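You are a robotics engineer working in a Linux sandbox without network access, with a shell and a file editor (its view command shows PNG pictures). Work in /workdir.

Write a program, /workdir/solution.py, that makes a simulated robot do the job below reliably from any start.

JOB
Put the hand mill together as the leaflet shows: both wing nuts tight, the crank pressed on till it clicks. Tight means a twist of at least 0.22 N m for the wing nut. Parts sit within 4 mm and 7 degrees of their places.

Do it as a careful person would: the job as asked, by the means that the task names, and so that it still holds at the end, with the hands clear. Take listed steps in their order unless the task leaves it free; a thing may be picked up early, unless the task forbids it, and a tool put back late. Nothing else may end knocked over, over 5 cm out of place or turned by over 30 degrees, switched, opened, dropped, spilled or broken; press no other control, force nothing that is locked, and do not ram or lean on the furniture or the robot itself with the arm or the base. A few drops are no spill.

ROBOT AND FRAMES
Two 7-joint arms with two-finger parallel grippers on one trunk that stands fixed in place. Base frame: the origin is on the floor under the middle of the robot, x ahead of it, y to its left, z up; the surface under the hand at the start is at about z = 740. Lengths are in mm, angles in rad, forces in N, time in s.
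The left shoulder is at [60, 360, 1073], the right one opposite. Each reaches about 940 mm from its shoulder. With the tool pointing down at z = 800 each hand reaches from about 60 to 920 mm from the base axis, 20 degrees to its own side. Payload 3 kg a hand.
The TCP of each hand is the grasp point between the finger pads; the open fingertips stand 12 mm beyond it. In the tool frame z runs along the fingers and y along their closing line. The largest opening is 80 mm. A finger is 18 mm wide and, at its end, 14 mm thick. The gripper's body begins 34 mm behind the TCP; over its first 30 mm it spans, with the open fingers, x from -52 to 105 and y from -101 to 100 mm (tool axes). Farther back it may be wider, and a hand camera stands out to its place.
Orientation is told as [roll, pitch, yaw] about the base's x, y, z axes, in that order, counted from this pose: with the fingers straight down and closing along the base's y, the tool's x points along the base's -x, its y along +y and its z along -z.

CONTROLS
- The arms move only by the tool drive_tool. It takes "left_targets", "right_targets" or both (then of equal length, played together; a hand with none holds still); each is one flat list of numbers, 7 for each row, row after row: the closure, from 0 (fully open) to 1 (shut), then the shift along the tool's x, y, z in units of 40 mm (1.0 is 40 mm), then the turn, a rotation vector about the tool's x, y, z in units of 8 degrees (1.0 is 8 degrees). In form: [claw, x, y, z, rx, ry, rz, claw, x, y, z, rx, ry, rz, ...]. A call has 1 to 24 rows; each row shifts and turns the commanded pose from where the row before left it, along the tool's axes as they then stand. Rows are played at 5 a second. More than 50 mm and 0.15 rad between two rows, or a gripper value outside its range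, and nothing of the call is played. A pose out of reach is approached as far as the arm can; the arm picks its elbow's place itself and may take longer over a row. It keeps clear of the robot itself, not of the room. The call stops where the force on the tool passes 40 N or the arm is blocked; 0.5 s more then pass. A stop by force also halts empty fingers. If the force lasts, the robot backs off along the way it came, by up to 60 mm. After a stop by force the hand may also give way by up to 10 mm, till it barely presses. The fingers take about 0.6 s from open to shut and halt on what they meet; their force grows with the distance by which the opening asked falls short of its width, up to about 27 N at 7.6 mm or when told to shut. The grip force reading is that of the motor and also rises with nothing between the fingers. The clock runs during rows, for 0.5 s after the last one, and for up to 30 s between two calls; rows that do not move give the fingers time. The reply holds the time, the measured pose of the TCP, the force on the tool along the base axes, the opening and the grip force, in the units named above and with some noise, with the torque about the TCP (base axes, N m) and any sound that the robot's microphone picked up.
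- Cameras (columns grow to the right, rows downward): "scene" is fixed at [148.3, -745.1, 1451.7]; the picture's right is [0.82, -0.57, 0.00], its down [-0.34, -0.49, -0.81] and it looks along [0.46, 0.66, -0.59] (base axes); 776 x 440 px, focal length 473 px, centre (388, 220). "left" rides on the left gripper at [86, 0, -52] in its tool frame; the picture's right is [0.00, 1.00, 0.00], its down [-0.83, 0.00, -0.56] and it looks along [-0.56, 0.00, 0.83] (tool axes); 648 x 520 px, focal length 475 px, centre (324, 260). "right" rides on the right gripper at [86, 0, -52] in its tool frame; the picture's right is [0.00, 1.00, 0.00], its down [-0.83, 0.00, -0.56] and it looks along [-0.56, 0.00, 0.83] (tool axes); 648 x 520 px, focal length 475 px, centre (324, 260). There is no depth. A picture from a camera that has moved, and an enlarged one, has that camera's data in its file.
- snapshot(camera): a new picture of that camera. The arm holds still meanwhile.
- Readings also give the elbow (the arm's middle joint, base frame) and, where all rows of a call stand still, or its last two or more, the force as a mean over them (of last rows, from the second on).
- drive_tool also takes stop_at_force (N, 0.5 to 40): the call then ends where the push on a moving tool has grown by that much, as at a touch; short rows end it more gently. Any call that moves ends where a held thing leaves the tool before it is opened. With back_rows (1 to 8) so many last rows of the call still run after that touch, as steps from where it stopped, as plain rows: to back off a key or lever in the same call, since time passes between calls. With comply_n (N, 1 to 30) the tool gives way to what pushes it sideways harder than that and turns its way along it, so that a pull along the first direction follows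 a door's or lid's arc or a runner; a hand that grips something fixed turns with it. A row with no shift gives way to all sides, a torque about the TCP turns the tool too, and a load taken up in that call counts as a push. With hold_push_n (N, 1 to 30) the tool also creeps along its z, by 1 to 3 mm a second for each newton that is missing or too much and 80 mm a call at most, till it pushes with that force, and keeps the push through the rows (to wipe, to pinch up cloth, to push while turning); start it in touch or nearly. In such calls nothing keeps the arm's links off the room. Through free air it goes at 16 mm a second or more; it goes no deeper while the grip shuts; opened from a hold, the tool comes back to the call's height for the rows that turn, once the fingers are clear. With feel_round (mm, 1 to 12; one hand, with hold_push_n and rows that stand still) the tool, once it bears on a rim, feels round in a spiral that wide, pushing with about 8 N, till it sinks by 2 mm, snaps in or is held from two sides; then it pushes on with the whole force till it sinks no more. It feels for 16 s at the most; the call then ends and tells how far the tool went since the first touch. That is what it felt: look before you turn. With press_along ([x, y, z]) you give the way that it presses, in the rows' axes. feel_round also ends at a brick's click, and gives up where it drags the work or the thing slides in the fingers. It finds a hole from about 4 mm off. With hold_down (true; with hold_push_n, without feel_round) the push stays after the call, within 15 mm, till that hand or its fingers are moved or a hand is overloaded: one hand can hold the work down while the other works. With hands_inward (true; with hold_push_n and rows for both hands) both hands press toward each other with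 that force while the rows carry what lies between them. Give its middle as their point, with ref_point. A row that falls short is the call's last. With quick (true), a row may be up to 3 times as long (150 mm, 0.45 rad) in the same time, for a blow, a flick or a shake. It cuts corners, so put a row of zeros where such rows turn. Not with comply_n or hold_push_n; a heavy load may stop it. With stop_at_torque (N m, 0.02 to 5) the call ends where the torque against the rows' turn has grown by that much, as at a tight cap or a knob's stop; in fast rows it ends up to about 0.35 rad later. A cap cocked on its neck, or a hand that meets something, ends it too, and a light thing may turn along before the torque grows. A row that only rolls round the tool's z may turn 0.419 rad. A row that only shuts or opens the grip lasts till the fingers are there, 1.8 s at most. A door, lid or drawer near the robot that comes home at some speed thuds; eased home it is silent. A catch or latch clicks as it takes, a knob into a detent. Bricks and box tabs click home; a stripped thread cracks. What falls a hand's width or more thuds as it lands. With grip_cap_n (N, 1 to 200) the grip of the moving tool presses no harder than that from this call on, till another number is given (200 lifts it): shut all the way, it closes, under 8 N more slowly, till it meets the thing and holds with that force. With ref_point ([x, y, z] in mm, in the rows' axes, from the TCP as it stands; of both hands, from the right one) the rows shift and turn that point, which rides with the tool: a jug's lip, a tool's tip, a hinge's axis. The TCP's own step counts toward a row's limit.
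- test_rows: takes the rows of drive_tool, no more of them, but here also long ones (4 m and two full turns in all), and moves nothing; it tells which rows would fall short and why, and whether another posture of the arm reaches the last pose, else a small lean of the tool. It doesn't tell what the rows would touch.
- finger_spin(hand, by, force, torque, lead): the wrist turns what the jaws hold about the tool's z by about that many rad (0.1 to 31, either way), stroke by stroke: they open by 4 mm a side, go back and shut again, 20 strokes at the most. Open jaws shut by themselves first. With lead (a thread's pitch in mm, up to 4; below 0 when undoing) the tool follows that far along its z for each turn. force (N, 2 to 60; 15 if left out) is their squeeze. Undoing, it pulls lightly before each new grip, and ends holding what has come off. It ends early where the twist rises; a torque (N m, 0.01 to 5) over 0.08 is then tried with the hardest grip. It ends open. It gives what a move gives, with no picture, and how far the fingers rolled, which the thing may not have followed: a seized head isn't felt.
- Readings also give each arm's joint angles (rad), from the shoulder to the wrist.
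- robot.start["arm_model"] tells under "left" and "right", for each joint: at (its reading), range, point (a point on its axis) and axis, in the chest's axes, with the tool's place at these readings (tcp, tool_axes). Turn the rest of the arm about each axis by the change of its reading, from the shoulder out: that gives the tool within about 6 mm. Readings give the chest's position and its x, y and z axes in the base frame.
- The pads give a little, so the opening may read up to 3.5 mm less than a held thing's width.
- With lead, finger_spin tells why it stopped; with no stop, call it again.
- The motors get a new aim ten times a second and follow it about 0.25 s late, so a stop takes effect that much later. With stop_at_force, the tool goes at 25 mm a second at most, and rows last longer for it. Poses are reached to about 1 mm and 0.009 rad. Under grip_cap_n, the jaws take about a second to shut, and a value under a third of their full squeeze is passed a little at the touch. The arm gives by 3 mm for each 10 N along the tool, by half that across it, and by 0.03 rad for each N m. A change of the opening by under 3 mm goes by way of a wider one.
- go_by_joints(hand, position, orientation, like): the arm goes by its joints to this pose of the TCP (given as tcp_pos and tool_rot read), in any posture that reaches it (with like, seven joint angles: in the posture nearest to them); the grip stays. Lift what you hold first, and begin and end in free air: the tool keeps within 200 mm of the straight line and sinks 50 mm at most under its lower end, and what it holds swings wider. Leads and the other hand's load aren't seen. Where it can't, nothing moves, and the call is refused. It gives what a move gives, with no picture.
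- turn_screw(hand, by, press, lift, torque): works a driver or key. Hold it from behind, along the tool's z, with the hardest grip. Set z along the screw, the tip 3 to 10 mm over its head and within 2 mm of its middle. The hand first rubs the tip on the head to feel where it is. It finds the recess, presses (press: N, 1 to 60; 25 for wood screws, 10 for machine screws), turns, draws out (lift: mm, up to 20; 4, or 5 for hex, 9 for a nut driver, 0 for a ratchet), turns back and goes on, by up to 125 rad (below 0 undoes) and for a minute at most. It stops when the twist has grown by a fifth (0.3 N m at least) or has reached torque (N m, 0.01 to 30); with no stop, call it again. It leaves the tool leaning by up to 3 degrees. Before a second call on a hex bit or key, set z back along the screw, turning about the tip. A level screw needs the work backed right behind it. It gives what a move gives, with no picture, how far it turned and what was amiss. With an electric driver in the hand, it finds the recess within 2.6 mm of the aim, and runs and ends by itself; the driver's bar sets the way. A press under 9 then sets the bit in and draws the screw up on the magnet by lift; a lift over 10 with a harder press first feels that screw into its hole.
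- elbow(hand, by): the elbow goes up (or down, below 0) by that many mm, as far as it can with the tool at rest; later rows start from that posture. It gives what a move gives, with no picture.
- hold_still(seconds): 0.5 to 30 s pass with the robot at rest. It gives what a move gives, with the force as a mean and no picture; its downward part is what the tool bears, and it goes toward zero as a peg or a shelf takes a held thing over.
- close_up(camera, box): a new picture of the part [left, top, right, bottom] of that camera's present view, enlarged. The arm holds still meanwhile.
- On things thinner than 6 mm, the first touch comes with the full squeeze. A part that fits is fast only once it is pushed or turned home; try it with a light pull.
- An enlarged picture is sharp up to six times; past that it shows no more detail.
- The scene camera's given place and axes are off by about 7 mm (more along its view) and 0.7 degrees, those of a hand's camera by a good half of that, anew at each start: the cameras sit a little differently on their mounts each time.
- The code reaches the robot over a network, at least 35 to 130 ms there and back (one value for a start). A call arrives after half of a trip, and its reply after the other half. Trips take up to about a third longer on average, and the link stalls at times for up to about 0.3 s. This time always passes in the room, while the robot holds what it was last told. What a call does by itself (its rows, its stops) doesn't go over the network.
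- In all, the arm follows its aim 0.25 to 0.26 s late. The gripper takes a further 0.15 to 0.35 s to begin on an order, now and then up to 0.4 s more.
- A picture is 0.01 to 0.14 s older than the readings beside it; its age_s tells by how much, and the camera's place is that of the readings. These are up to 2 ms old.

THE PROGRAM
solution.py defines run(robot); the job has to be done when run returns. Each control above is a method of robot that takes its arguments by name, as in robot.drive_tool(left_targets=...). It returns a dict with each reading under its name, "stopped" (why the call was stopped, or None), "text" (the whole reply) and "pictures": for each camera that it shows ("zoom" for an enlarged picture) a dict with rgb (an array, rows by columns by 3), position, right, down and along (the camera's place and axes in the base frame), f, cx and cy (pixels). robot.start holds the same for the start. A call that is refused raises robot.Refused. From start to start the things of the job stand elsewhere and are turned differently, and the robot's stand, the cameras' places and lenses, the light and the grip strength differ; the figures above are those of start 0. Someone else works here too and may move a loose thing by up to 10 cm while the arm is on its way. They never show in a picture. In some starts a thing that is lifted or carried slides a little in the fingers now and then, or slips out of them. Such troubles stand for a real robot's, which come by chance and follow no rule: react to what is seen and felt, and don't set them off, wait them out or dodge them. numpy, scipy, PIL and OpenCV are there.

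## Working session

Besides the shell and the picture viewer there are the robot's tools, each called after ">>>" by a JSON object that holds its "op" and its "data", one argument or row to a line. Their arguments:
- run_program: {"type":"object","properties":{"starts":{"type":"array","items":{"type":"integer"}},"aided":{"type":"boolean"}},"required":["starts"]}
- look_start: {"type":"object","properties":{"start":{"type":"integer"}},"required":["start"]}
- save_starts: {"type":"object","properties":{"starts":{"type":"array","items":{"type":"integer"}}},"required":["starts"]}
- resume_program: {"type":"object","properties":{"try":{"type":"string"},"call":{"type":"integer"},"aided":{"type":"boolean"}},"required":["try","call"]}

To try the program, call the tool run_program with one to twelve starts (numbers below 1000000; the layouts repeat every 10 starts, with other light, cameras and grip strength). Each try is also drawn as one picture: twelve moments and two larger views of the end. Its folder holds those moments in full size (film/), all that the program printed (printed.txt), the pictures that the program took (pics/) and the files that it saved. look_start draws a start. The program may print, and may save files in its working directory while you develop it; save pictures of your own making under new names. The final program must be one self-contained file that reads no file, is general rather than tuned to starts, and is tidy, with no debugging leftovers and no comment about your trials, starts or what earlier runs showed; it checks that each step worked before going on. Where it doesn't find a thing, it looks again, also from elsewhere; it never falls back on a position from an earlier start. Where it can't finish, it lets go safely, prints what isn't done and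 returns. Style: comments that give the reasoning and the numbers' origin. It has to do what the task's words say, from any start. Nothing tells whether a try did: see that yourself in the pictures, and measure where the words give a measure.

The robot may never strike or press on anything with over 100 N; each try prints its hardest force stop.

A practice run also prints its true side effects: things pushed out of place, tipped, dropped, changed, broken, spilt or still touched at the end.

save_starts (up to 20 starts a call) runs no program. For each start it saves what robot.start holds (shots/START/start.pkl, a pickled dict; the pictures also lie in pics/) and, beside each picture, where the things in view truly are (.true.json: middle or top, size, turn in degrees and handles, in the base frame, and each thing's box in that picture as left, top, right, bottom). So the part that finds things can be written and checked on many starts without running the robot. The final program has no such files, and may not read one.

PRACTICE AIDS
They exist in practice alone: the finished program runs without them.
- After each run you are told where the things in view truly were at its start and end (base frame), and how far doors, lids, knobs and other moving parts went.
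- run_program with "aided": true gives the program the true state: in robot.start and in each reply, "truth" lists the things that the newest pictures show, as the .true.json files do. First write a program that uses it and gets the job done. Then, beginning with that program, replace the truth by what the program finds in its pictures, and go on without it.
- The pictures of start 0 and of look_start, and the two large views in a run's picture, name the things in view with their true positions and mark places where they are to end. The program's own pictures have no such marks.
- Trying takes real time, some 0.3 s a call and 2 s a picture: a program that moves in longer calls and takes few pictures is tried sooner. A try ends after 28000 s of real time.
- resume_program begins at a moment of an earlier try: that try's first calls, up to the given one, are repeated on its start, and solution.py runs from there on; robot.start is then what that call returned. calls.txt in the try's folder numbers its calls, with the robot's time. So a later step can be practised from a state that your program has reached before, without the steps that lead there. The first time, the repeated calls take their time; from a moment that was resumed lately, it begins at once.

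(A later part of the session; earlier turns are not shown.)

```bash
cd /workdir; cat -n src/60_bench.py | sed -n 240,470p
```

```text
   240	        return share > SEEN
   241	
   242	    # -- Picking up and putting down --------------------------------------------
   243	    def holds(self, arm, part, room, to_mount, count=20):
   244	        """The best clear ways to grip a part where it lies, as (cost, grip, the part's pose for it).
   245	        A way that has failed twice is left out: something that is not known must be in it."""
   246	        ways, clear = [], []
   247	        for grip, T in part.ways_to_grip(to_mount, self.table):
   248	            tool = T @ grip.pose
   249	            if tool[2, 2] < -0.1 and part.missed_from(tool) < 2:
   250	                change = turn_between(T, self.home(part, 0, grip.roll)) if to_mount else 0
   251	                ways.append((grip.cost + arm.strain(tool) + 0.6 * change + 3 * part.missed_from(tool), grip, T))
   252	        for cost, grip, T in sorted(ways, key=first):
   253	            tool = room.off_the_table(T @ grip.pose, grip.opening)
   254	            passed = [backed(tool, by) for by in np.linspace(0, part.hover, 4)]
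   255	            passed += [*(tool @ step for step in grip.further), part.lifted(tool)]
   256	            if distance(tool, T @ grip.pose) > 5.5 or max(map(arm.stretch, passed)) > REACH:
   257	                continue
   258	            gaps = (min(room.gap(there, grip.opening), room.gap_of_forearm(arm, there)) for there in passed)
   259	            gaps = list(itertools.takewhile(lambda gap: gap > CLEAR, gaps))
   260	            if len(gaps) == len(passed):
   261	                clear.append((cost - min(*gaps, 20) / 15, grip, T))
   262	                if len(clear) == count:
   263	                    break
   264	        return sorted(clear, key=first)
   265	
   266	    def hover(self, arm, part, to_mount):
   267	        """Brings the open hand over a part and makes sure that it still lies there.  Returns the
   268	        grip, or None if there is no way to grip it."""
   269	        for _ in range(4):
   270	            sure = False
   271	            if part.pose is None:
   272	                self.find(arm, part)
   273	                # Found again where it was missed, it is merely hard to make out from over the grip.
   274	                sure = part.last_seen is not None and norm(part.middle - part.last_seen.middle) < 4
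   275	            for _, grip, T in self.holds(arm, part, self.room(arm, part), to_mount):
   276	                if abs(arm.opening - grip.opening) > 2:
   277	                    arm.jaws(grip.opening)
   278	                if self.try_travel(arm, backed(T @ grip.pose, part.hover), then=[T @ grip.pose]):
   279	                    break
   280	            else:
   281	                return None
   282	            part.pose = T
   283	            if not (sure or self.sight(self.look(arm), part, search=False)):
   284	                part.lost()
   285	            elif distance(part.pose @ grip.pose, T @ grip.pose) < 8 and turn_between(T, part.pose) < 0.25:
   286	                return grip
   287	        raise Setback(f"the {part.name} keeps being elsewhere")
   288	
   289	    def pick(self, arm, part, to_mount):
   290	        """Picks a part up; False if there is no way to grip it."""
   291	        self.put_back(arm)
   292	        grip = self.hover(arm, part, to_mount)
   293	        if not grip:
   294	            return False
   295	        tool = self.room(arm).off_the_table(part.pose @ grip.pose, grip.opening)
   296	        part.misses.append(tool)  # till it has been lifted
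   297	        arm.move(backed(tool, part.hover - 5), backed(tool, 35), step=12)
   298	        arm.settle(backed(tool, 35), near=0.7)
   299	        if arm.move(tool, step=5, stop_at_force=5):
   300	            arm.settle(tool)
   301	            if grip.further:
   302	                *lifted, tool = (tool @ step for step in grip.further)
   303	                arm.move(*lifted, tool, step=3, stop_at_force=5)
   304	                part.pose = tool @ inverse(grip.final)
   305	        if distance(arm.tool, tool) < 3 and arm.shut():
   306	            if abs(arm.opening - grip.width) < 2.5 or (not to_mount and arm.opening > EMPTY):
   307	                arm.held, arm.grip, arm.hold = part, grip, inverse(arm.tool) @ part.pose
   308	                part.taken_from = part.pose
   309	                if arm.move(part.lifted(tool), step=5, stop_at_force=15):
   310	                    part.misses.clear()
   311	                    return True
   312	                arm.move(tool, step=5, stop_at_force=10)
   313	        self.let_go(arm, grip.opening)
   314	        part.lost()
   315	        raise Setback(f"the fingers did not get hold of the {part.name}")
   316	
   317	    def let_go(self, arm, opening):
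   318	        arm.held = None
   319	        arm.jaws(min(opening, 80))
   320	        arm.move(backed(arm.tool, 50), step=8)
   321	
   322	    def cost_of_pick(self, arm, part, room):
   323	        """A part that can only be moved needs a further pick, which counts 10."""
   324	        for extra, to_mount in ((0, True), (10, False)):
   325	            for cost, _, _ in self.holds(arm, part, room, to_mount, count=3):
   326	                return cost + extra
   327	        return 20
   328	
   329	    def free_places(self, arm, part):
   330	        """Poses for the held part on bare table, best first: with room round them, and turned so
   331	        that the part is easily picked up for mounting."""
   332	        room, own, grip = self.room(arm), self.arms[part.side], arm.grip
   333	        lying = part.at(part.to_set_down(arm.hold, part.taken_from))
   334	        centred = shifted(lying.pose, -vec(*lying.middle[:2], lying.bottom))
   335	        spots = [apply(self.mill.pose, (x, y * own.sign - 60, -AXIS_HEIGHT))
   336	                 for x, y in itertools.product(range(-40, 161, 40), range(230, 500, 40))]
   337	        spots.sort(key=lambda spot: norm(spot - part.middle) - 10 * room.gap_of(part, pose(spot) @ centred))
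   338	        places = []
   339	        for (rank, spot), yaw in itertools.product(enumerate(spots[:10]), np.arange(-4, 4) * np.pi / 4):
   340	            there = part.at(pose(spot, turn(Z * yaw)) @ centred)
   341	            tool = room.off_the_table(arm.carrying(there.pose), grip.opening)
   342	            gap = min(room.gap_of(part, there.pose) - 10, room.gap(tool, grip.opening))
   343	            if gap > CLEAR and not self.in_cranks_way(there):
   344	                next_pick = self.cost_of_pick(own, part.at(part.settled(there.pose)), room)
   345	                places.append((rank / 5 + abs(yaw) / 2 + arm.strain(tool) + next_pick, there.pose))
   346	        return [T for _, T in sorted(places, key=first)]
   347	
   348	    def put_down(self, arm, places):
   349	        """Sets the held part down at the first of these poses that it can be brought to."""
   350	        part, leeway, room = arm.held, 6, self.room(arm)
   351	        for T in places[:20]:
   352	            tool = room.off_the_table(arm.carrying(T), arm.opening)
   353	            if self.try_travel(arm, shifted(tool, Z * 35), then=[tool]):
   354	                self.measure(arm, [self.look(arm)])
   355	                if distance(room.off_the_table(arm.carrying(T), arm.opening), arm.carrying(T)) < 4:
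   356	                    tool = arm.carrying(T)
   357	                if arm.move(shifted(tool, Z * 26), step=5, stop_at_force=4):
   358	                    arm.settle(shifted(tool, Z * 26), near=0.6)
   359	                    arm.move(room.off_the_table(shifted(tool, -Z * 4), arm.opening), step=3, stop_at_force=3)
   360	                if part.bottom < part.at(T).bottom + leeway:
   361	                    self.let_go(arm, arm.grip.opening)
   362	                    part.pose = part.settled(shifted(T, (part.middle - part.at(T).middle) * (1, 1, 0)))
   363	                    return
   364	                # Something may lie there.  An early touch at a second place too means that the part hangs low.
   365	                arm.move(shifted(arm.tool, Z * 25), step=8)
   366	                leeway = 40
   367	        raise Setback(f"there is no place to put the {part.name} down")
   368	
   369	    def put_back(self, arm):
   370	        if arm.held:
   371	            part = arm.held
   372	            self.put_down(arm, [part.taken_from] * (part.last_seen is None) + self.free_places(arm, part))
   373	
   374	    def behind(self, arm, part, shift, room):
   375	        """The easiest clear pose from which the shut fingers can push a part by shift, or None."""
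   376	        way, aside, itself = unit(shift), unit(np.cross(Z, shift)), Room([part], self.table)
   377	        skin = apply(part.pose, part.shape.skin) - part.middle
   378	        tools = []
   379	        for off in np.array([0, -0.15, 0.15]) * part.shape.size:
   380	            met = skin[(np.abs(skin @ aside - off) < 15) & (skin[:, 2] + part.middle[2] < part.bottom + 30)]
   381	            if len(met):
   382	                tips = part.middle * (1, 1, 0) + off * aside + ((met @ way).min() - 20) * way + self.table * Z
   383	                for yaw, lean in itertools.product(np.arange(12) * np.pi / 6, (-0.55, 0, 0.5, 0.9)):
   384	                    tool = room.off_the_table(backed(pose(tips, turn(Z * yaw) @ turn(Y * lean) @ FINGERS_DOWN), 12), 0)
   385	                    tools.append((arm.strain(tool) + abs(off) / 10, tool))
   386	        for _, tool in sorted(tools, key=first):
   387	            coming = [backed(tool, by) for by in (0, 25, 50)]
   388	            passed = [*coming, *(shifted(there, share * shift) for there in coming[::2] for share in (0.5, 1))]
   389	            if (all(arm.stretch(there) < REACH for there in passed)
   390	                    and all(min(room.gap(there, 0), room.gap_of_forearm(arm, there)) > CLEAR for there in passed)
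   391	                    and all(itself.gap(there, 0) > CLEAR for there in coming)):
   392	                return tool
   393	        return None
   394	
   395	    def shoves(self, part):
   396	        """Ways to push a part to a better place, as (arm, the tool's first pose, its shift), the best
   397	        first.  The part is kept 25 mm from the table's near edge."""
   398	        own, room, found = self.arms[part.side], Room(self.known(part), self.table), []
   399	        handy = apply(self.mill.pose, (40, 280 * own.sign, -AXIS_HEIGHT))
   400	
   401	        def cost(there):
   402	            return self.cost_of_pick(own, there, room) + norm(there.middle - handy) / 30
   403	
   404	        now = cost(part)
   405	        for heading in np.arange(12) * np.pi / 6:
   406	            way = turn(Z * heading) @ X
   407	            for length in (25, 50, 75, 100):
   408	                there = part.at(shifted(part.pose, length * way))
   409	                edge = apply(inverse(self.mill.pose) @ there.pose, part.shape.skin)[:, 0].min() - TABLE_EDGE
   410	                if room.gap_of(part, there.pose) < min(room.gap_of(part, part.pose), CLEAR) or edge < 25:
   411	                    break
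   412	                then = cost(there)
   413	                for arm in (own, self.other(own)) if then < now else ():
   414	                    tool = self.behind(arm, part, (length + 8) * way, room)
   415	                    if tool is not None:
   416	                        found.append((then + arm.strain(tool), (arm, tool, (length + 8) * way)))
   417	                        break
   418	        return [shove for _, shove in sorted(found, key=first)]
   419	
   420	    def shove(self, part):
   421	        """Pushes a part out of a place where it cannot be gripped; False if there is no way to."""
   422	        for arm, tool, shift in self.shoves(part):
   423	            self.park(self.other(arm))
   424	            arm.jaws(0)
   425	            if self.try_travel(arm, backed(tool, 50), then=[tool, shifted(tool, shift)]):
   426	                arm.settle(backed(tool, 50), near=0.7)
   427	                if arm.move(tool, step=5, stop_at_force=5):
   428	                    arm.move(shifted(tool, shift), step=5, stop_at_force=10)
   429	                part.pose = shifted(part.pose, (arm.tool - tool)[:3, 3] * (1, 1, 0))
   430	                part.lost()
   431	                arm.move(backed(arm.tool, 50), step=8)
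   432	                return True
   433	        return False
   434	
   435	    def carry_off(self, arm, part):
   436	        """Moves a part to a free place; False if this arm cannot grip it."""
   437	        self.park(self.other(arm))
   438	        if not self.pick(arm, part, to_mount=False):
   439	            return False
   440	        self.measure(arm, [self.look(arm)])
   441	        self.put_down(arm, self.free_places(arm, part))
   442	        return True
   443	
   444	    def set_aside(self, part):
   445	        """Gets a part to a better place.  If its own hand cannot grip it, the neighbours within
   446	        that hand's half width are moved; then the other hand tries, and at last it is pushed."""
   447	        own = self.arms[part.side]
   448	        if self.carry_off(own, part):
   449	            return
   450	        loose = [other for other in self.known(part) if other in self.parts[3:] and not other.on_mill]
   451	        gaps = [(Room([other], self.table).gap_of(part, part.pose), other) for other in loose]
   452	        for gap, neighbour in sorted(gaps, key=first):
   453	            if gap < 100 and self.carry_off(self.arms[neighbour.side], neighbour):
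   454	                raise Setback(f"the {neighbour.name} lay too close to the {part.name}")
   455	        if self.carry_off(self.other(own), part):
   456	            return
   457	        if self.shove(part):
   458	            raise Setback(f"the {part.name} had to be pushed")
   459	        part.lost()  # a new look may place it a little better
   460	        raise DeadEnd(f"the {part.name} cannot be got at")
```

```bash
cd /workdir; cat -n src/70_job.py; cat dbg.py; cat drops.py; cat x_res.py; cat off.py
```

```text
     1	
     2	
     3	# ----------------------------------------------------------------------------
     4	# The job.
     5	# ----------------------------------------------------------------------------
     6	PATIENCE = 15  # setbacks in one step; a fallen part alone can take five
     7	TIGHT = 0.32  # N m; 0.22 is asked for, and the rest is margin for the reading's noise
     8	# Where to try next, across the axis, if a part is stopped at its entry; its holes have 0.5 mm of play.
     9	FEELS = [(0, 0), (0, 0), (0.8, 0), (-0.8, 0), (0, 0.8), (0, -0.8), (1.2, 1.2), (-1.2, -1.2), (1.2, -1.2), (-1.2, 1.2)]
    10	
    11	
    12	class Job(Bench):
    13	    def watch(self, part):
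    14	        """Brings the other hand's camera to where it sees the part go on."""
    15	        observer = self.other(self.arms[part.side])
    16	        target, heading, dip, reach = part.watch
    17	        goal = viewpoint(apply(self.mill.pose, target), heading, dip, reach)
    18	        if distance(observer.tool, goal) > 5:
    19	            self.put_back(observer)
    20	            observer.jaws(80)
    21	            self.travel(observer, goal)
    22	
    23	    def both_views(self, arm, part):
    24	        """From the side of each hand; one view alone tells little about the depth along it."""
    25	        return [self.look(arm), self.look(self.other(arm), part.middle, part.shape.size / 2 + 35)]
    26	
    27	    def offset(self, part):
    28	        """How far out along its axis a part is from its home, and how far off that axis (mm, rad)."""
    29	        T = inverse(self.home(part)) @ part.pose
    30	        return T[1, 3], norm(T[[0, 2], 3]), angle_between(T[:3, 1], Y)
    31	
    32	    def inspect(self, arm, part):
    33	        """Measures a part that has been let go on the mill."""
    34	        self.watch(part)
    35	        guesses = [self.home(part, self.offset(part)[0]) @ seat for seat in part.seats]
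    36	        share = self.best_fit(part, guesses, guesses[0], [1, 4, 1, 0.03, 0.2, 0.03], self.both_views(arm, part))
    37	        if share < part.seen or self.offset(part)[0] < -4.5:  # it cannot be that much deeper than its home
    38	            part.lost()
    39	            raise Setback(f"the {part.name} is not on the mill")
    40	
    41	    def slide_on(self, arm, part):
    42	        """Brings the held part along its axis onto the mill, to where it can be let go."""
    43	        def tool(offset, aside=(0, 0)):
    44	            return arm.carrying(self.home(part, offset, arm.grip.roll) @ pose((aside[0], 0, aside[1])))
    45	
    46	        self.travel(arm, tool(part.entry + 16))
    47	        self.watch(part)
    48	        for aside in FEELS:
    49	            for standoff in (10, 5, 5):
    50	                if not self.measure(arm, self.both_views(arm, part)):
    51	                    raise Setback(f"the {part.name} cannot be made out in the fingers")
    52	                offset, off_axis, tilt = self.offset(part)
    53	                if part.entry + 1 < offset < part.entry + 11 and off_axis < 1 and tilt < 0.02:
    54	                    break
    55	                if tilt > 0.08 and self.room(arm).gap_of_arm(arm, tool(part.entry + standoff)) < 1:
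    56	                    break
    57	                arm.move(tool(part.entry + standoff), step=5, stop_at_force=part.force)
    58	                arm.settle(tool(part.entry + standoff))
    59	            if self.offset(part)[2] > 0.08:
    60	                self.put_back(arm)
    61	                raise Setback(f"the {part.name} sat too askew in the fingers to be lined up")
    62	            arm.settle(tool(part.entry + 2.5, aside), near=0.25)
    63	            arm.heard = ""
    64	            arm.move(tool(part.release, aside), step=4, stop_at_force=part.force)
    65	            if self.offset(part)[0] < part.release + part.leeway:
    66	                return
    67	            arm.move(tool(part.entry + 6), step=4)
    68	        raise Setback(f"the {part.name} does not go on")
    69	
    70	    def push_home(self, arm, part):
    71	        """Pushes a part on with the fingertips.  The hand leans by 30 degrees, so that their
    72	        edge leads, 14 mm ahead of the TCP and 6 mm under it."""
    73	        back, height, opening = part.push
    74	        upright = self.home(part)
    75	
    76	        def tool(offset):
    77	            return upright @ pose((0, offset + back + 13.8, height + 6), axes_from(leaning(np.pi / 6), Y))
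    78	
    79	        arm.jaws(opening)
    80	        for force in (10, 15, 20):
    81	            start = tool(self.offset(part)[0] + 10)
    82	            self.travel(arm, start)
    83	            arm.settle(start, near=0.7)
    84	            arm.move(tool(-5), step=4, stop_at_force=force)
    85	            offset = (arm.tool - tool(0))[:3, 3] @ upright[:3, 1]
    86	            part.pose = self.home(part, max(offset, 0))
    87	            arm.move(tool(offset + 15), step=8)
    88	            if offset < 2:
    89	                break
    90	        arm.move(backed(arm.tool, 40), step=12)
    91	
    92	    def turn_nut(self, arm, nut, angle, **options):
    93	        """Turns the hand about the stud; an angle above 0 is clockwise."""
    94	        seat = self.home(nut)
    95	        riding = inverse(seat) @ arm.tool
    96	        angles = np.linspace(0, angle, int(np.ceil(abs(angle) / 0.135)) + 1)[1:]
    97	        return arm.follow([rolled(seat, -a) @ riding for a in angles], **options)
    98	
    99	    def nut_roll(self, nut, way):
   100	        """How far a direction is turned clockwise about the stud from straight up."""
   101	        x, _, z = self.home(nut)[:3, :3].T @ way
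   102	        return 1.2 + wrap(np.arctan2(-x, z) - 1.2)
   103	
   104	    def grip_nut(self, arm, nut, offset, roll):
   105	        """Turns the open hand, well off the bridge, till the wings are between the fingers, and grips the hub."""
   106	        def tool(roll, back):
   107	            return backed(self.home(nut, offset, -roll) @ nut.grips[0].pose, back)
   108	
   109	        now = self.nut_roll(nut, arm.tool[:3, 0])
   110	        arm.move(tool(now, 14), step=8)
   111	        arm.follow([tool(angle, 14) for angle in np.linspace(now, roll, int(abs(roll - now) / 0.13) + 2)[1:]])
   112	        nut.pose = self.home(nut, offset, -roll)
   113	        arm.move(tool(roll, 2), step=5, stop_at_force=6)
   114	        arm.settle(tool(roll, 2), near=0.5)
   115	        arm.jaws(0)
   116	        if abs(arm.opening - nut.grips[0].width) > 3:
   117	            self.let_go(arm, nut.span)
   118	            raise Setback("the wing nut is not between the fingers")
   119	
   120	    def tighten(self, arm, nut):
   121	        """Half a turn at a time: then the wings are between the fingers again for the next grip."""
   122	        axis, grip = self.home(nut)[:3, 1], nut.grips[0]
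   123	
   124	        def roll():
   125	            return self.nut_roll(nut, arm.tool[:3, 0])
   126	
   127	        if not arm.held:
   128	            self.let_go(arm, nut.span)
   129	            self.travel(arm, backed(self.home(nut) @ grip.pose, 55))
   130	            self.inspect(arm, nut)
   131	            self.grip_nut(arm, nut, self.offset(nut)[0], self.nut_roll(nut, nut.pose[:3, 2]) % np.pi)
   132	        offset = min(self.offset(nut)[0], nut.thread)
   133	        arm.held = None  # the stud holds it from here on
   134	        for _ in range(22):
   135	            seated = not self.turn_nut(arm, nut, max(np.pi - max(roll() - 0.3, 0), 0.1),
   136	                                       hold_push_n=4, stop_at_torque=0.12)
   137	            offset = 0 if seated and offset < 2 else max(offset - 0.5, 0)
   138	            while seated and roll() < 3.7:
   139	                self.turn_nut(arm, nut, 0.08)
   140	                if arm.reading("torque") @ axis > TIGHT - 0.05 and arm.twist(axis) > TIGHT:
   141	                    return self.let_go(arm, nut.span)
   142	            arm.jaws(nut.span)
   143	            # On a seated nut the hub slips till the wings lie against the fingers' edges, 0.5 rad behind.
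   144	            self.grip_nut(arm, nut, offset, roll() - np.pi - 0.3 * seated)
   145	        self.let_go(arm, nut.span)
   146	        raise Setback("the wing nut does not get tight")
   147	
   148	    def crank_arcs(self, crank, grip, room):
   149	        """The tool's clear ways round from the crank's level position till it hangs.  The handle
   150	        turns between the pads; only at the end the hand leans along, away from where the handle is headed."""
   151	        level = self.home(crank, 0, grip.roll)
   152	        down = np.pi / 2 * np.sign(level[2, 2])
   153	        for whole, short in itertools.product((down, -3 * down), (0, 0.4)):
   154	            angles = np.linspace(0, whole - short * np.sign(whole), int(abs(whole) / 0.08))
   155	            poses = []
   156	            for angle in angles[1:]:
   157	                lean = np.sign(whole) * max(0.45 - abs(angles[-1] - angle) / 2, 0)
   158	                handle = apply(rolled(level, angle), (95, 0, 0)) - apply(rolled(level, lean), (95, 0, 0))
   159	                poses.append((shifted(rolled(level, lean) @ grip.pose, handle), rolled(level, angle)))
   160	            if all(min(room.gap(tool, grip.opening), room.gap_of(crank, T)) > 8 for tool, T in poses):
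   161	                yield [tool for tool, _ in poses]
   162	
   163	    def in_cranks_way(self, thing):
   164	        crank = self.parts[6]
   165	        if crank.done or thing.name == "crank":
   166	            return False
   167	        return not any(self.crank_arcs(crank, crank.grips[1], Room([thing], self.table)))
   168	
   169	    def caught(self, arm, crank):
   170	        """Tries the crank's catch with a light pull.  That also draws back the auger, which has
   171	        given way by its end play."""
   172	        way = self.home(crank)[:3, 1]
   173	        for _ in range(12):
   174	            arm.move(shifted(arm.tool, way * 1.5))
   175	            if arm.force() @ way < -3:
   176	                arm.move(shifted(arm.tool, -way * 1))
   177	                return True
   178	        return False
   179	
   180	    def finish_crank(self, arm, crank):
   181	        if not (re.search("snap|click", arm.heard) and self.caught(arm, crank)):
   182	            arm.move(arm.carrying(self.home(crank, crank.entry + 10, arm.grip.roll)), step=4, stop_at_force=crank.force)
   183	            crank.on_mill = False
   184	            raise Setback("the crank did not click")
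   185	        # Let go as it is, it would swing; so it is led down in a light grip.
   186	        room = Room(self.known(self.mill, *(part for part in self.parts if part.on_mill)), self.table)
   187	        start = inverse(self.home(crank, 0, arm.grip.roll) @ arm.grip.pose) @ arm.tool
   188	        arm.held = None
   189	        for poses in self.crank_arcs(crank, arm.grip, room):
   190	            poses = [tool @ start for tool in poses]
   191	            if arm.reaches(poses):
   192	                arm.jaws(0, grip_cap_n=GENTLE)
   193	                arm.follow(poses)
   194	                break
   195	        arm.jaws(arm.grip.width + crank.slack, grip_cap_n=200)
   196	        self.let_go(arm, arm.grip.width + crank.slack)
   197	        crank.pose = self.home(crank, 0, np.pi / 2)
   198	
   199	    def look_on_mill(self, arm, part):
   200	        """A part that slipped when it was lined up with its place may have stayed on the mill."""
   201	        offset, off_axis, _ = self.offset(part.last_seen)
   202	        if off_axis < 25 and offset < part.entry + 80 * isinstance(part, Hopper):
   203	            part.pose = self.home(part, min(offset, part.entry - 4))
   204	            self.let_go(arm, arm.grip.opening)
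   205	            with contextlib.suppress(Setback):
   206	                self.inspect(arm, part)
   207	                part.on_mill = not isinstance(part, Hopper) or self.is_home(part)
   208	
   209	    def is_home(self, part):
   210	        offset, off_axis, tilt = self.offset(part)
   211	        return np.hypot(offset, off_axis) < 3.5 and tilt < 0.1
   212	
   213	    def fetch(self, arm, part):
   214	        """Picks a part up for mounting.  If it lies badly for that, it is moved or stood up first."""
   215	        for _ in range(4):
   216	            if self.pick(arm, part, to_mount=True):
   217	                return
   218	            self.set_aside(part)
   219	        raise Setback(f"the {part.name} does not come to lie so that it can be mounted")
   220	
   221	    def mount(self, part):
   222	        arm = self.arms[part.side]
   223	        if part.pose is None:
   224	            self.look_on_mill(arm, part)
   225	        if not part.on_mill:
   226	            if not (arm.held is part and arm.grip.roll is not None):
   227	                self.fetch(arm, part)
   228	            self.slide_on(arm, part)
   229	            part.on_mill = True
   230	        if isinstance(part, WingNut):
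   231	            self.tighten(arm, part)
   232	        elif isinstance(part, Crank) and arm.held:
   233	            self.finish_crank(arm, part)
   234	        elif arm.held:
   235	            self.let_go(arm, arm.grip.width + part.slack)
   236	        if part.push:
   237	            self.push_home(arm, part)
   238	        self.inspect(arm, part)
   239	        if not self.is_home(part):
   240	            part.on_mill = not isinstance(part, Hopper)  # the others can be pushed on; this one is lifted off again
   241	            raise Setback(f"the {part.name} is not home")
   242	        part.done = True
   243	
   244	    def in_the_way(self, part):
   245	        """Whether a part could not be gripped any more once the parts before it are on the mill."""
   246	        before = self.parts[:self.parts.index(part)]
   247	        things = [*self.known(part, *before), *(other.at(self.home(other, 0, np.pi / 2 * isinstance(other, Crank)))
   248	                                                for other in before)]
   249	        return not self.holds(self.arms[part.side], part, Room(things, self.table), True) or self.in_cranks_way(part)
   250	
   251	    def make_room(self, part):
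   252	        if part.pose is None:
   253	            self.find(self.arms[part.side], part)
   254	        if self.arms[part.side].held is part or self.in_the_way(part):
   255	            self.set_aside(part)
   256	
   257	    def persist(self, step, *what):
   258	        """Tries a step again and again; after two tries with the same grip, from a new one."""
   259	        patience = PATIENCE
   260	        for tries in itertools.count():
   261	            try:
   262	                if tries and tries % 2 == 0:
   263	                    for arm in self.arms.values():
   264	                        if not (arm.held and arm.held.on_mill):
   265	                            self.put_back(arm)
< truncated lines 266-290 >
...ld and not arm.held.on_mill:
   291	                    self.put_back(arm)
   292	            with contextlib.suppress(Setback, self.robot.Refused):
   293	                if arm.held and not arm.held.on_mill:
   294	                    arm.move(shifted(arm.tool, Z * (self.table - arm.held.bottom - 3)), step=4, stop_at_force=3)
   295	                if arm.held:
   296	                    self.let_go(arm, arm.grip.width + arm.held.slack)
   297	            with contextlib.suppress(Setback, self.robot.Refused):
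   298	                self.park(arm)
   299	
   300	
   301	def run(robot):
   302	    job = Job(robot)
   303	    try:
   304	        job.assemble()
   305	    except Exception as trouble:  # whatever it was, the hands have to let go and come away
   306	        print(f"Stopped: {trouble}.")
   307	    job.clear_hands()
   308	    missing = [part.name for part in job.parts if not part.done]
   309	    print("Not done: " + ", ".join(missing) if missing else "Done: the mill is put together.")


# ======================= development harness (not part of the final program) =======================
import time as _time, traceback as _tb, pickle as _pickle
np.set_printoptions(precision=1, suppress=True, linewidth=200)
_log = open('log.txt', 'w'); _print = print
def print(*a): _print(*a, file=_log, flush=True)
_S = dict(n=0, truth=[], job=None, t0=_time.time(), calls=0)
def _t(): return '[%4.0f #%d]' % (_S['job'].arms['left'].readings['time_s'], _S['calls'])
def _draw(view, things, tag):
    im = np.clip(np.exp(view.log) - 10, 0, 255).astype(np.uint8)[:, :, ::-1].copy()
    for t in things:
        for u, v in view.edge_points(t, [o for o in _S['job'].known() if o is not t and o.name != t.name or (o.name == 'wing nut' and o is not t)])[1]:
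            cv2.circle(im, (int(u * 16), int(v * 16)), 10, (0, 255, 0), -1, cv2.LINE_AA, 4)
    _S['n'] += 1
    cv2.imwrite('d%03d_%s.jpg' % (_S['n'], tag.replace(' ', '')), im)
    return _S['n']
def _truth(thing):
    c = [t for t in _S['truth'] if thing.name.split()[0] in t['name']] if thing.name != 'mill' and thing.pose is not None else []
    if not c: return ''
    t = min(c, key=lambda t: norm(vec(*t['centre']) - thing.middle))
    return ' err%s tilt%s' % (thing.middle - t['centre'], t['tilt'])
class _Robot:
    def __init__(self, robot):
        self.r = robot; self.start = dict(robot.start); self.Refused = robot.Refused
        pics = self.start['pictures'] = dict(self.start.get('pictures') or {})
        for side in ('left', 'right'):
            if side not in pics: pics[side] = robot.snapshot(camera=side)['pictures'][side]
    def __getattr__(self, name):
        def call(**k):
            _S['calls'] += 1
            if _S["calls"] > 3000 or _time.time() - _S['t0'] > 4200: raise RuntimeError('dev cap')
            r = getattr(self.r, name)(**k)
            if r.get('truth'): _S['truth'] = r['truth']
            if name == 'test_rows' and 'every row' not in r['text'] and _S.get('lastreach') != _t()[:5]: _S['lastreach'] = _t()[:5]; print('      reach:', re.sub(r'row [\d, ]+\(', '(', r['text'])[:110].replace('\n', ' '))
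            if name == 'drive_tool':
                side = 'left' if 'left_targets' in k else 'right'
                h = re.findall('heard: .*', r['text'])
                h += re.findall('.*leant.*', r['text'])
                if h or (r['stopped'] and not re.search('as much as was asked|by the amount asked', r['stopped'])):
                    print('    ', _t(), 'STOP', str(r['stopped'])[:250], h, np.array(r[side + '_force']), np.array(r[side + '_tcp_pos']), r[side + '_opening'])
            return r
        return call
def _wrap(cls, name, after=None, before=None):
    f = getattr(cls, name)
    def g(self, *a, **k):
        if before: before(self, *a, **k)
        r = f(self, *a, **k)
        if after: after(self, r, *a, **k)
        return r
    setattr(cls, name, g)
_fit = fit
def fit(views, loose, *a, **k):
    _S['share'] = _fit(views, loose, *a, **k); return _S['share']
_init = Job.__init__
def _i(self, robot): _S['job'] = self; _init(self, robot)
Job.__init__ = _i
def _sight(self, r, view, thing, **k):
    if r and not _S.get('quiet'): print(_t(), 'saw', thing.name, thing.middle, 's%.2f' % _S.pop('sc', 0), _truth(thing), _draw(view, [thing], thing.name))
    elif not r and not _S.get('quiet'): print(_t(), 'no', thing.name, 's%.2f' % _S.pop('sc', 0), _draw(view, [], 'no' + thing.name))
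_wrap(Bench, 'sight', _sight)
_wrap(Bench, 'rate', lambda self, r, *a: _S.update(sc=max(_S.get('sc', 0), r[0])))
def _ex(self, r, arm, view, p):
    print(_t(), 'examine', p.name, r, 's%.2f' % _S.pop('sc', 0), _S['bf'], *([p.middle, 'tilt %.0f' % np.degrees(angle_between(p.pose[:3, 1], Z)), _truth(p)] if r else []), [_draw(v, [p] if r else [], 'ex' + p.name) for v in (_S['views'] if _S['bf'] else [view])]); _S['bf'] = ''
_wrap(Bench, 'examine', _ex)
def _sv(self, r):
    _S['quiet'] = 0
    print(_t(), 'survey', '; '.join('%s %s' % (t.name, t.middle.round().astype(int)) for t in self.known(self.mill)))
_wrap(Bench, 'survey', _sv, lambda self: _S.update(quiet=1))
_wrap(Bench, 'find_mill', lambda self, r, v: print(_t(), 'mill', self.mill.pose[:3, 3], turn_vector(self.mill.pose[:3, :3]) * 1e3, 'e%.2f' % _S['share'][0], [np.r_[a.camera.mount[:3, 3], turn_vector(a.camera.mount[:3, :3]) * 1e3] for a in self.arms.values()]))
def _ms(self, r, arm, views):
    p = arm.held; e = arm.grip.pose @ arm.hold; T = inverse(self.home(p, 0, arm.grip.roll or 0)) @ p.pose
    print(_t(), ' held', p.name, _S['bf'], 'slide', e[:3, 3], turn_vector(e[:3, :3]) * 1e3, 'rel', T[:3, 3], turn_vector(T[:3, :3]) * 1e3, _truth(p), [_draw(v, [p, self.mill], 'held' + p.name) for v in views]); _S['bf'] = ''
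_wrap(Bench, 'measure', _ms)
_S['bf'] = ''
_wrap(Bench, 'best_fit', lambda self, r, part, g, fr, sl, views, *a: _S.update(bf=_S['bf'] + 'e%.2f ' % r, views=views))
_wrap(Bench, 'feel_mills_height', lambda self, r, arm: print(_t(), 'felt %.1f -> %.1f' % (r, self.mill.pose[2, 3] + r)))
_insp = Job.inspect
def _inspect(self, arm, p):
    try: _insp(self, arm, p)
    finally:
        print(_t(), ' inspect', p.name, _S['bf'], *([np.array(self.offset(p)) * (1, 1, 1e3), _truth(p)] if p.pose is not None else []), [_draw(v, [p] if p.pose is not None else [], 'insp' + p.name) for v in _S['views']]); _S['bf'] = ''
Job.inspect = _inspect
_wrap(Arm, 'force', lambda self, r: print(_t(), '   force', r, self.tool[:3, 3], self.opening))
_wrap(Part, 'lost', before=lambda self: print(_t(), 'LOST', self.name, self.middle, [(t['centre'], t['tilt'], t['yaw']) for t in _S['truth'] if self.name.split()[0] in t['name']]))
_wrap(Bench, 'pick', lambda self, r, arm, part, to_mount: print(_t(), 'pick', part.name, r, arm.opening, (part.grips + [arm.grip]).index(arm.grip) if r else ''))
def _shut(self, r):
    if not r or isinstance(_S.get('picking'), WingNut) and tilt_of(_S['picking'].pose) > .3:
        l, y = swing_and_twist(self.tool[:3, :3], 0); print(_t(), '   shut', r, 'lean', 100 * (turn(-Z * y) @ l)[:2], 'h %.1f' % (_S['job'].room(self).height(self.tool, self.opening) - 2.5), 'F', self.reading('force'), self.opening, 'want %.1f cost %.1f' % (_S['grip'].width, _S['grip'].cost) if _S.get('grip') else '')
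_wrap(Arm, 'shut', _shut)
_wrap(Bench, 'hover', lambda self, r, arm, part, m: _S.update(picking=part, grip=r))
_wrap(Bench, 'put_down', lambda self, r, *a: print(_t(), 'put down'))
_mv = Arm.move
def _move(self, *g, **k):
    r = _mv(self, *g, **k)
    if 'stop_at_force' in k and (not r or _S.get('v')):
        print(_t(), '   touch', self.side, 'left', (g[-1][:3, 3] - self.tool[:3, 3]), 'F', self.reading('force'), 'w', self.opening)
    return r
Arm.move = _move
_wrap(Job, 'slide_on', lambda self, r, arm, p: print(_t(), 'on', p.name, np.array(self.offset(p)) * (1, 1, 1e3)))
_wrap(Job, 'push_home', lambda self, r, arm, p: print(_t(), 'pushed', p.name, np.array(self.offset(p))))
_wrap(Arm, 'twist', lambda self, r, axis: print(_t(), '   twist %.2f' % r, self.opening))
def _tn(self, r, arm, nut, angle, **k):
    if k and (not r or _S.get('v')): print(_t(), '   stroke', r, 'roll %.2f' % self.nut_roll(nut, arm.tool[:3, 0]), apply(inverse(self.home(nut)), arm.tool[:3, 3]), arm.reading('force'), 'T%.2f' % arm.reading('torque')[1], arm.opening)
_wrap(Job, 'turn_nut', _tn)
_wrap(Job, 'mount', lambda self, r, p: print(_t(), '== DONE', p.name, 'real %.0f' % (_time.time() - _S['t0'])))
_run = run
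def run(robot):
    try: _run(_Robot(robot))
    except Exception: print(_tb.format_exc())
    _print(''.join(l for l in open('log.txt') if l.startswith(('Trying', 'Stopped', 'Not done', 'Done', 'Traceback', 'RuntimeError')))[-600:])

_wrap(Bench, 'shove', lambda self, r, p: print(_t(), 'shove', p.name, r))
_asm = Job.assemble
def _assemble0(self):
    try: _asm(self)
    except Setback: raise
    except Exception: print(_tb.format_exc()); raise
Job.assemble = _assemble0


# dev: the test itself opens the fingers on parts again and again, to practise the recovery
_getattr = _Robot.__getattr__
def _ga(self, name):
    call = _getattr(self, name)
    if name != 'drive_tool': return call
    def drive(**k):
        j = _S['job']; rng = _S.setdefault('rng', np.random.default_rng(int(self.start['pictures']['left']['rgb'].sum()) + SEED))
        key = 'left_targets' if 'left_targets' in k else 'right_targets'; arm = j.arms[key[:-8]]
        if arm.held and _S.get('drop') is not None:
            n = len(k[key]) // 7
            if _S['drop'] < n:
                m = max(int(_S['drop']), 1); _S['drop'] = None
                r = call(**{**k, key: k[key][:7 * m]})
                c = 1 - min(r[arm.side + '_opening'] + 12, 80) / 80
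                call(**{key: [c, 0, 0, 0, 0, 0, 0] * 7})
                print(_t(), 'LET SLIP', arm.held.name, r[arm.side + '_tcp_pos'])
                part, arm.held = arm.held, None
                arm.readings.update(call(**{key: [c, 0, 0, -0.25, 0, 0, 0] * 4})); arm.closure = c
                part.pose = arm.tool @ arm.hold; part.lost(); raise Setback('dev drop')
            _S['drop'] -= n
        return call(**k)
    return drive
_Robot.__getattr__ = _ga
def _take(self, part):
    arm = self.arms[part.side]
    if not (arm.held is part and arm.grip.roll is not None): self.fetch(arm, part)
def _assemble(self):
    self.persist(self.find_mill, [self.view(self.arms[side], self.robot.start["pictures"][side]) for side in ("right", "left")])
    self.persist(self.survey)
    for part in self.parts[3:6]: self.persist(self.make_room, part)
    global PATIENCE
    PATIENCE = 10; rng = _S['rng']; broken = False
    for i, drops in PLANS[int(rng.integers(len(PLANS)))]:
        part = self.parts[i]; arm = self.arms[part.side]
        if _time.time() - _S['t0'] > LIMIT: break
        try:
            for k in range(abs(drops) + 1):
                t0 = arm.readings['time_s']
                self.persist(self._take, part)
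                print(_t(), '#### %s in mounting grip after %.0f s' % (part.name, arm.readings['time_s'] - t0))
                if k == abs(drops) or _time.time() - _S['t0'] > LIMIT: break
                try:
                    if drops < 0 and k == 0 and i == 2:
                        T = pose(apply(self.mill.pose, (90, 260, -85)), turn(-X * 0.6))
                        self.travel(arm, arm.carrying(T)); _S['drop'] = 0; arm.follow([arm.tool] * 2)
                    goal = arm.carrying(self.home(part, part.entry + 16, arm.grip.roll))
                    n = len(next(self.room(arm).routes(arm, goal)))
                    _S['drop'] = rng.uniform(2, n * 1.3)
                    self.travel(arm, goal); _S['drop'] = 0; arm.follow([arm.tool] * 2)
                except Setback as e: print('dev:', e); _S['drop'] = None
            if i in MOUNT_THESE and not broken: self.persist(self.mount, part)
            else: self.put_back(arm)
        except Setback as e:
            print(_t(), '#### UNRECOVERED', e)
            if i in MOUNT_THESE: broken = True
        self.park(arm)
Job._take = _take; Job.assemble = _assemble


def _assemble(self):
    self.mill.pose = pose(MILL)
    for p in self.parts[:K]: p.pose = self.home(p, 0, np.pi / 2 * isinstance(p, Crank)); p.on_mill = p.done = True
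    for arm in self.arms.values(): arm.jaws(80); arm.move(shifted(arm.tool, Z * 60))
    arm = self.arms['left']; self.park(arm)
    v = next(self.looks(arm, [viewpoint(vec(*MILL) - 30 * Y, -1.2, 0.9, 350)]))
    self.persist(self.find_mill, [v])
    sight = self.sight; p = self.parts[K]
    self.sight = lambda view, thing, **k: thing in self.parts[:K + 1] or sight(view, thing, **k)
    p.pose = pose(LAST)
    self.persist(self.survey); del self.sight
    self.rack.pose = pose(RACK); p.lost()
    for q in self.parts[K:K + N]: self.persist(self.mount, q)
Job.assemble = _assemble
import pickle,json,time,sys,glob
for f in sorted(glob.glob('/workdir/src/*.py')): exec(open(f).read())
from mont import mont
np.set_printoptions(precision=1,suppress=True,linewidth=170)
class Fake:
    Refused=Exception
    def __init__(s,n): s.start=pickle.load(open(f'/workdir/shots/{n}/start.pkl','rb'))
    def test_rows(s,**k): return {'text':'every row is in reach'}
def draw(view,things):
    im=np.clip(np.exp(view.log)-10,0,255).astype(np.uint8)[:,:,::-1].copy()
    for t in things:
        for u,v in view.edge_points(t,[o for o in things if o is not t])[1]: cv2.circle(im,(int(u*16),int(v*16)),10,(0,255,0),-1,cv2.LINE_AA,4)
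    return im
MILLS={0:(650,-130),1:(650,-130),2:(650,-30),3:(650,-30),4:(650,-130),5:(650,-80),6:(700,-80),7:(650,-30),8:(650,-80),9:(650,70)}
def world(s):
    """A job whose things are where the start pictures show them, corrected by the truth."""
    import os
    j=Job(Fake(s)); f=f'/workdir/v/w{s}.pkl'; things=[j.mill,j.leaflet,j.block,j.rack,*j.parts]
    if os.path.exists(f):
        for t,T in zip(things,pickle.load(open(f,'rb'))): t.pose=T
    else:
        tr=[]
        for c in ('scene','left','right'):
            for t in json.load(open(f'/workdir/shots/{s}/pics/000_{c}.true.json'))['things']:
                if not any(u['centre']==t['centre'] for u in tr): tr.append(t)
        j.mill.pose=pose((*MILLS[s%10],880))
        v=j.view(j.arms['right'],j.robot.start['pictures']['right']); j.sight(v,j.leaflet); j.sight(v,j.block)
        for p in j.parts:
            t=[t for t in tr if p.name.split()[0] in t['name']][0]; tr.remove(t); a=np.radians(t['yaw'])
            R={'auger':turn(Z*a),'eared':np.eye(3),'hubbed':np.eye(3),'bridge':turn(Z*(a-np.pi/2)),'wing':turn(Z*(a+np.pi/2))@UPRIGHT,'crank':turn(Z*(a-np.pi))@turn(X*np.pi),'hopper':UPRIGHT}[p.name.split()[0]]
            p.pose=pose(vec(*t['centre'])-R@p.shape.middle,R)
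        j.rack.pose=j.parts[1].pose
        pickle.dump([t.pose for t in things],open(f,'wb'))
    for a in j.arms.values():
        a.readings[a.side+'_tcp_pos']=[560,520*a.sign,1080]; a.readings[a.side+'_tool_rot']=[0,0,0]
    return j
```

```bash
cd /workdir; sed -n 257,300p src/70_job.py; ls runs | grep 054; grep -n -B12 -A6 leant runs/054_start85/log.txt | cut -c1-330 | head -60
```

```text
    def persist(self, step, *what):
        """Tries a step again and again; after two tries with the same grip, from a new one."""
        patience = PATIENCE
        for tries in itertools.count():
            try:
                if tries and tries % 2 == 0:
                    for arm in self.arms.values():
                        if not (arm.held and arm.held.on_mill):
                            self.put_back(arm)
                            self.park(arm)
                return step(*what)
            except Setback as setback:
                patience -= setback.weight
                if patience <= 0:
                    raise
                print(f"Trying again: {setback}.")

    def assemble(self):
        first_views = [self.view(self.arms[side], self.robot.start["pictures"][side]) for side in ("right", "left")]
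        self.persist(self.find_mill, first_views)
        self.persist(self.survey)
        for part in self.parts[3:]:
            self.persist(self.make_room, part)
        *inner, near_nut, far_nut, crank, hopper = self.parts
        # The second nut draws the bridge on, so the first is tried again after it.
        for part in (*inner, near_nut, far_nut, near_nut, crank, hopper):
            self.persist(self.mount, part)

    def clear_hands(self):
        """Takes the hands away.  What is still held is left on the mill, put on a free place or,
        failing that, lowered onto what lies under it."""
        for arm in self.arms.values():
            with contextlib.suppress(Setback, self.robot.Refused):
                if arm.held and not arm.held.on_mill:
                    self.put_back(arm)
            with contextlib.suppress(Setback, self.robot.Refused):
                if arm.held and not arm.held.on_mill:
                    arm.move(shifted(arm.tool, Z * (self.table - arm.held.bottom - 3)), step=4, stop_at_force=3)
                if arm.held:
                    self.let_go(arm, arm.grip.width + arm.held.slack)
            with contextlib.suppress(Setback, self.robot.Refused):
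                self.park(arm)


054_start80
054_start81
054_start82
054_start83
054_start84
054_start85
054_start86
054_start87
054_start88
054_start89
054_start90
054_start91
138-[ 930 #631] saw bridge [650.1 207.8 750.5] s1.42  err[-0.9 -1.2  0.5] tilt90 76
139-[ 946 #644] pick bridge True 19.5 0
140-[ 946 #645]  held bridge e0.86  slide [-0.6  2.   0.4] [-5.9  4.1 13.5] rel [   5.9  266.4 -108.1] [-11.4  -4.1 428.1]  err[-1.   0.9  0.9] tilt90 [77]
141-[ 948 #648]  held bridge e0.87  slide [-0.7  2.3  1.6] [-26.8   3.8  10.6] rel [-30.5 263.8 -93.9] [-21.3 -10.6 425.8]  err[-1.4  0.3  1.8] tilt89 [78]
142-[ 953 #651]    touch left left [-0.2 -0.2 -1. ] F [-0.2 -0.2 -0.3] w 19.5
143-[ 956 #653] put down
144-Trying again: the bridge lay too close to the hubbed plate.
145-[ 956 #653] pick hubbed plate False 40.2 
146-[ 965 #660] saw hubbed plate [694.   97.6 753.7] s1.70  err[ 1.  -0.4 -0.3] tilt180 79
147-[ 988 #675] pick hubbed plate True 29.2 5
148-[ 988 #676]  held hubbed plate e0.86 e0.87  slide [ 0.9  3.1 26.1] [651.5  -9.6   4.2] rel [ 43.3 161.3 -95.1] [-919.3  123.6 -246.9]  err[ 0.6 -0.   0. ] tilt143 [80]
149-[ 994 #679]  held hubbed plate e0.87  slide [ 1.1  2.8 25.6] [650.9 -13.7   2.6] rel [107.  162.  -68.7] [  436.7  -453.6 -1524.8]  err[-0.1 -0.3  0.2] tilt57 [81]
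150:     [ 996 #682] STOP stopped in row 10 (left hand): the arm was blocked (forearm on something outside); the commanded pose is now the measured one ['the left forearm leant on something, up to 31 N'] [ 0.2  0.1 -2.6] [770.9  91.  807.7] 29.5
151-[ 998 #682]    touch left left [ -2.7  -0.4 -13.3] F [ 0.2  0.1 -2.6] w 29.5
152:     [ 998 #683] STOP None ['the left forearm leant on something, up to 6 N'] [ 0.3  0.  -4.4] [770.1  90.4 831.5] 29.5
153-[1001 #686]  held hubbed plate e0.87  slide [ 0.8  2.6 25.4] [652.1  -7.4   3.4] rel [ 68.7 163.7 -67.1] [  444.3  -452.  -1519.5]  err[-0.5 -0.7 -0.3] tilt57 [82]
154-[1010 #693]    touch left left [-0.6  0.2 -2.7] F [ 0.9  0.5 -3.1] w 29.5
155-[1013 #695] put down
156-[1019 #699] saw hubbed plate [712.7  92.  754.1] s1.81  err[ 0.7 -0.   0.1] tilt0 83
157-[1036 #714] pick hubbed plate True 32.0 2
158-[1036 #714] #### hubbed plate in mounting grip after 138 s
```

```bash
cd /workdir; grep -n -B8 -A4 leant runs/054_start87/log.txt | cut -c1-330 | head -40; echo ======; grep -n -B8 -A4 leant runs/054_start91/log.txt | cut -c1-330 | head -40; cat kin.py | head -60; ls runs/054_start85 | grep -v '^d[0-9]'; sed -n 678,684p runs/054_start85/calls.txt | cut -c1-400
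```

```text
207-[1184 #866] examine wing nut True s1.67 e0.65  [728.4  21.3 745.9] tilt 90  err[ 0.4 -0.7 -1.1] tilt90 [109, 110, 111]
208-[1184 #866] pick wing nut False 80.1 
209-[1195 #872] saw wing nut [728.1  20.9 746.1] s1.55  err[ 0.1 -1.1 -0.9] tilt90 112
210-[1209 #885]    shut True lean [ -0. -55.] h 0.9 F [-0.7 -0.4  1.3] 14.3 want 26.6 cost 11.1
211-[1210 #886] pick wing nut True 14.3 1
212-[1210 #887]  held wing nut e0.74 e0.76  slide [ 4.   1.8 -1.7] [  8.2 320.5 -51.8] rel [  17.9   23.9 -117.8] [ 1756.6   775.8 -1796.4]  err[-4.7  0.9 -4.5] tilt91 [113]
213-[1223 #890]  held wing nut e0.76 e0.75  slide [-0.4 -0.2  2.8] [ -8.3 137.1 -88.1] rel [  6.3 123.  -61.4] [  801.    853.7 -1421.7]  err[-5.7 -5.6  2.2] tilt82 [114]
214-[1234 #901]  held wing nut e0.76 e0.76  slide [-1.8 -5.3  3.3] [ 180.8 -160.7 -148.1] rel [  8.1 114.2 -79.9] [ 507.4  857.3 -873. ]  err[ -2.8 -13.6   2.6] tilt83 [115]
215:     [1238 #904] STOP None ['the left forearm leant on something, up to 29 N'] [ 0.1 -0.1 -1.2] [732.2 146.8 763.9] 14.2
216:     [1240 #905] STOP None ['the left forearm leant on something, up to 32 N'] [-0.3 -0.5 -0.8] [732.5 147.3 764.4] 39.3
217:     [1241 #906] STOP None ['the left forearm leant on something, up to 31 N'] [-0.7  0.6 -0.2] [710.2 147.4 804.1] 39.3
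218-[1243 #906] put down
219-[1243 #906] pick wing nut False 39.3 
220-[1250 #912] saw wing nut [730.  152.7 747. ] s1.52  err[-0.  -3.3 -0. ] tilt90 116
221-[1251 #915] saw wing nut [730.2 154.5 747.1] s1.61  err[ 0.2 -1.5  0.1] tilt90 117
======
122-Trying again: the fingers did not get hold of the wing nut.
123-[ 816 #586] examine wing nut True s1.67 e0.68  [791.3 144.1 748.1] tilt 89  err[-0.7  0.1  1.1] tilt90 [74, 75, 76]
124-[ 816 #586] pick wing nut False 79.7 
125-[ 829 #593] saw wing nut [792.4 144.8 748. ] s1.70  err[0.4 0.8 1. ] tilt90 77
126-[ 840 #603]    shut True lean [0. 0.] h 0.2 F [ 0.  -0.7 -0.8] 34.4 want 32.8 cost 5.5
127-[ 842 #604] pick wing nut True 34.4 1
128-[ 842 #605]  held wing nut e0.86  slide [ 0.1 -0.7 -0.7] [-10.6  -7.2 -33.5] rel [  73.5  230.7 -110.7] [ 1614.5  1295.7 -1197.4]  err[-0.7  1.2  0.2] tilt90 [78]
129-[ 848 #608]  held wing nut e0.88  slide [-0.  -0.7 -0.2] [-20.2 -18.5 -12. ] rel [ 21.1 280.4 -98.4] [ 648.5 1689.4  895.8]  err[-0.6 -0.9 -0.5] tilt36 [79]
130:     [ 855 #614] STOP None ['the left forearm leant on something, up to 30 N'] [0.1 0.6 1. ] [730.6 169.2 788.9] 46.3
131-[ 857 #614] put down
132:     [ 857 #615] STOP None ['the left forearm leant on something, up to 26 N'] [-0.3  0.5  0.3] [730.8 168.9 788.6] 30.6
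133:     [ 858 #617] STOP stopped in row 2 (left hand): the arm was blocked; the commanded pose is now the measured one ['the left forearm leant on something, up to 30 N'] [ 0.4  0.1 -0.4] [729.8 168.  788.6] 30.6
134-Trying again: the left arm was stopped on its way.
135:     [ 859 #619] STOP None ['the left forearm leant on something, up to 4 N'] [ 0.5  0.  -0.6] [ 561.5  518.2 1084.6] 30.6
136-[ 868 #624] saw wing nut [729.9 191.8 751.7] s1.60  err[-0.1 -0.2  0.7] tilt0 80
137-[ 883 #637] pick wing nut True 14.2 0
138-[ 883 #637] #### wing nut in mounting grip after 143 s
139-     [ 888 #641] STOP None ['heard: thud'] [-0.9 -1.4  0.2] [708.4 -41.9 878.9] 26.2
import pickle,numpy as np
from lib0 import *
S=pickle.load(open('/workdir/shots/0/start.pkl','rb'))
def fk(hand,q,full=False):
    m=S['arm_model'][hand]; R=np.eye(3); t=np.zeros(3); pts=[];axs=[]
    for i in range(7):
        p=np.array(m['point'][i]);a=np.array(m['axis'][i])
        pts.append(R@p+t+A(0,0,1073));axs.append(R@a)
        Ri=rotm(unit(a)*(q[i]-m['at'][i])); t=t+R@(p-Ri@p); R=R@Ri
    P=R@np.array(m['tcp'])+t+A(0,0,1073); Rt=R@np.array(m['tool_axes']).T
    return (P,Rt,np.array(pts),np.array(axs)) if full else (P,Rt)
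def ik(hand,P,Rt,q0=None,it=300):
    m=S['arm_model'][hand]; rg=np.array(m['range']); q=np.array(m['at'] if q0 is None else q0,float); mid=rg.mean(1); half=(rg[:,1]-rg[:,0])/2
    for k in range(it):
        p,R,pts,axs=fk(hand,q,True)
        e=np.r_[(P-p)/300,rotv(Rt@R.T)]
        J=np.vstack([np.cross(axs,p-pts).T/300,axs.T])
        Ji=J.T@np.linalg.inv(J@J.T+1e-3*np.eye(6))
        n=np.linalg.norm(e); 
        dq=Ji@(e*min(1,0.2/max(n,1e-9)))+(np.eye(7)-Ji@J)@(-0.1*((q-mid)/half)**3)*(k<it-30)
        q=np.clip(q+dq,rg[:,0],rg[:,1])
    return q,n*300,np.min(np.minimum(q-rg[:,0],rg[:,1]-q))
if __name__=='__main__':
    np.set_printoptions(precision=2,suppress=True,linewidth=150)
    print(fk('left',[0.056,1.119,0.187,0.492,-0.159,1.541,-1.34])[0],[848.9,271.4,1000.2])
    print(fk('left',[0.054,0.942,0.028,1.115,0.017,1.632,0.073])[0],[707.2,305.9,863.])
    print(fk('right',[-0.316,0.325,0.094,2.065,-0.037,0.756,-1.297])[0],[634.7,-489.6,915.4])
    for P in ([600,-60,910],[720,-60,910],[600,140,910],[720,140,910]):
        for x in ([0,0,1],[1,0,0],[-1,0,0],[0,0,-1]):
            print('nut',P,x,*ik('left',A(*P),frame([0,-1,0],x)))
    for P in ([910,178,820],[960,303,820],[910,453,820],[660,-60,940],[660,140,940]):
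        for pit in (0,-0.3,-0.5,-0.7):
            print('plate',P,pit,*ik('left',A(*P),rpy2R([0,pit,0])))
calls.txt
film
film.png
log.txt
pics
printed.txt
solution.py
678 993.8 s drive_tool
679 993.9 s snapshot
680 995.0 s drive_tool
681 995.8 s drive_tool
682 998.2 s drive_tool
683 999.6 s drive_tool
684 999.9 s test_rows
```

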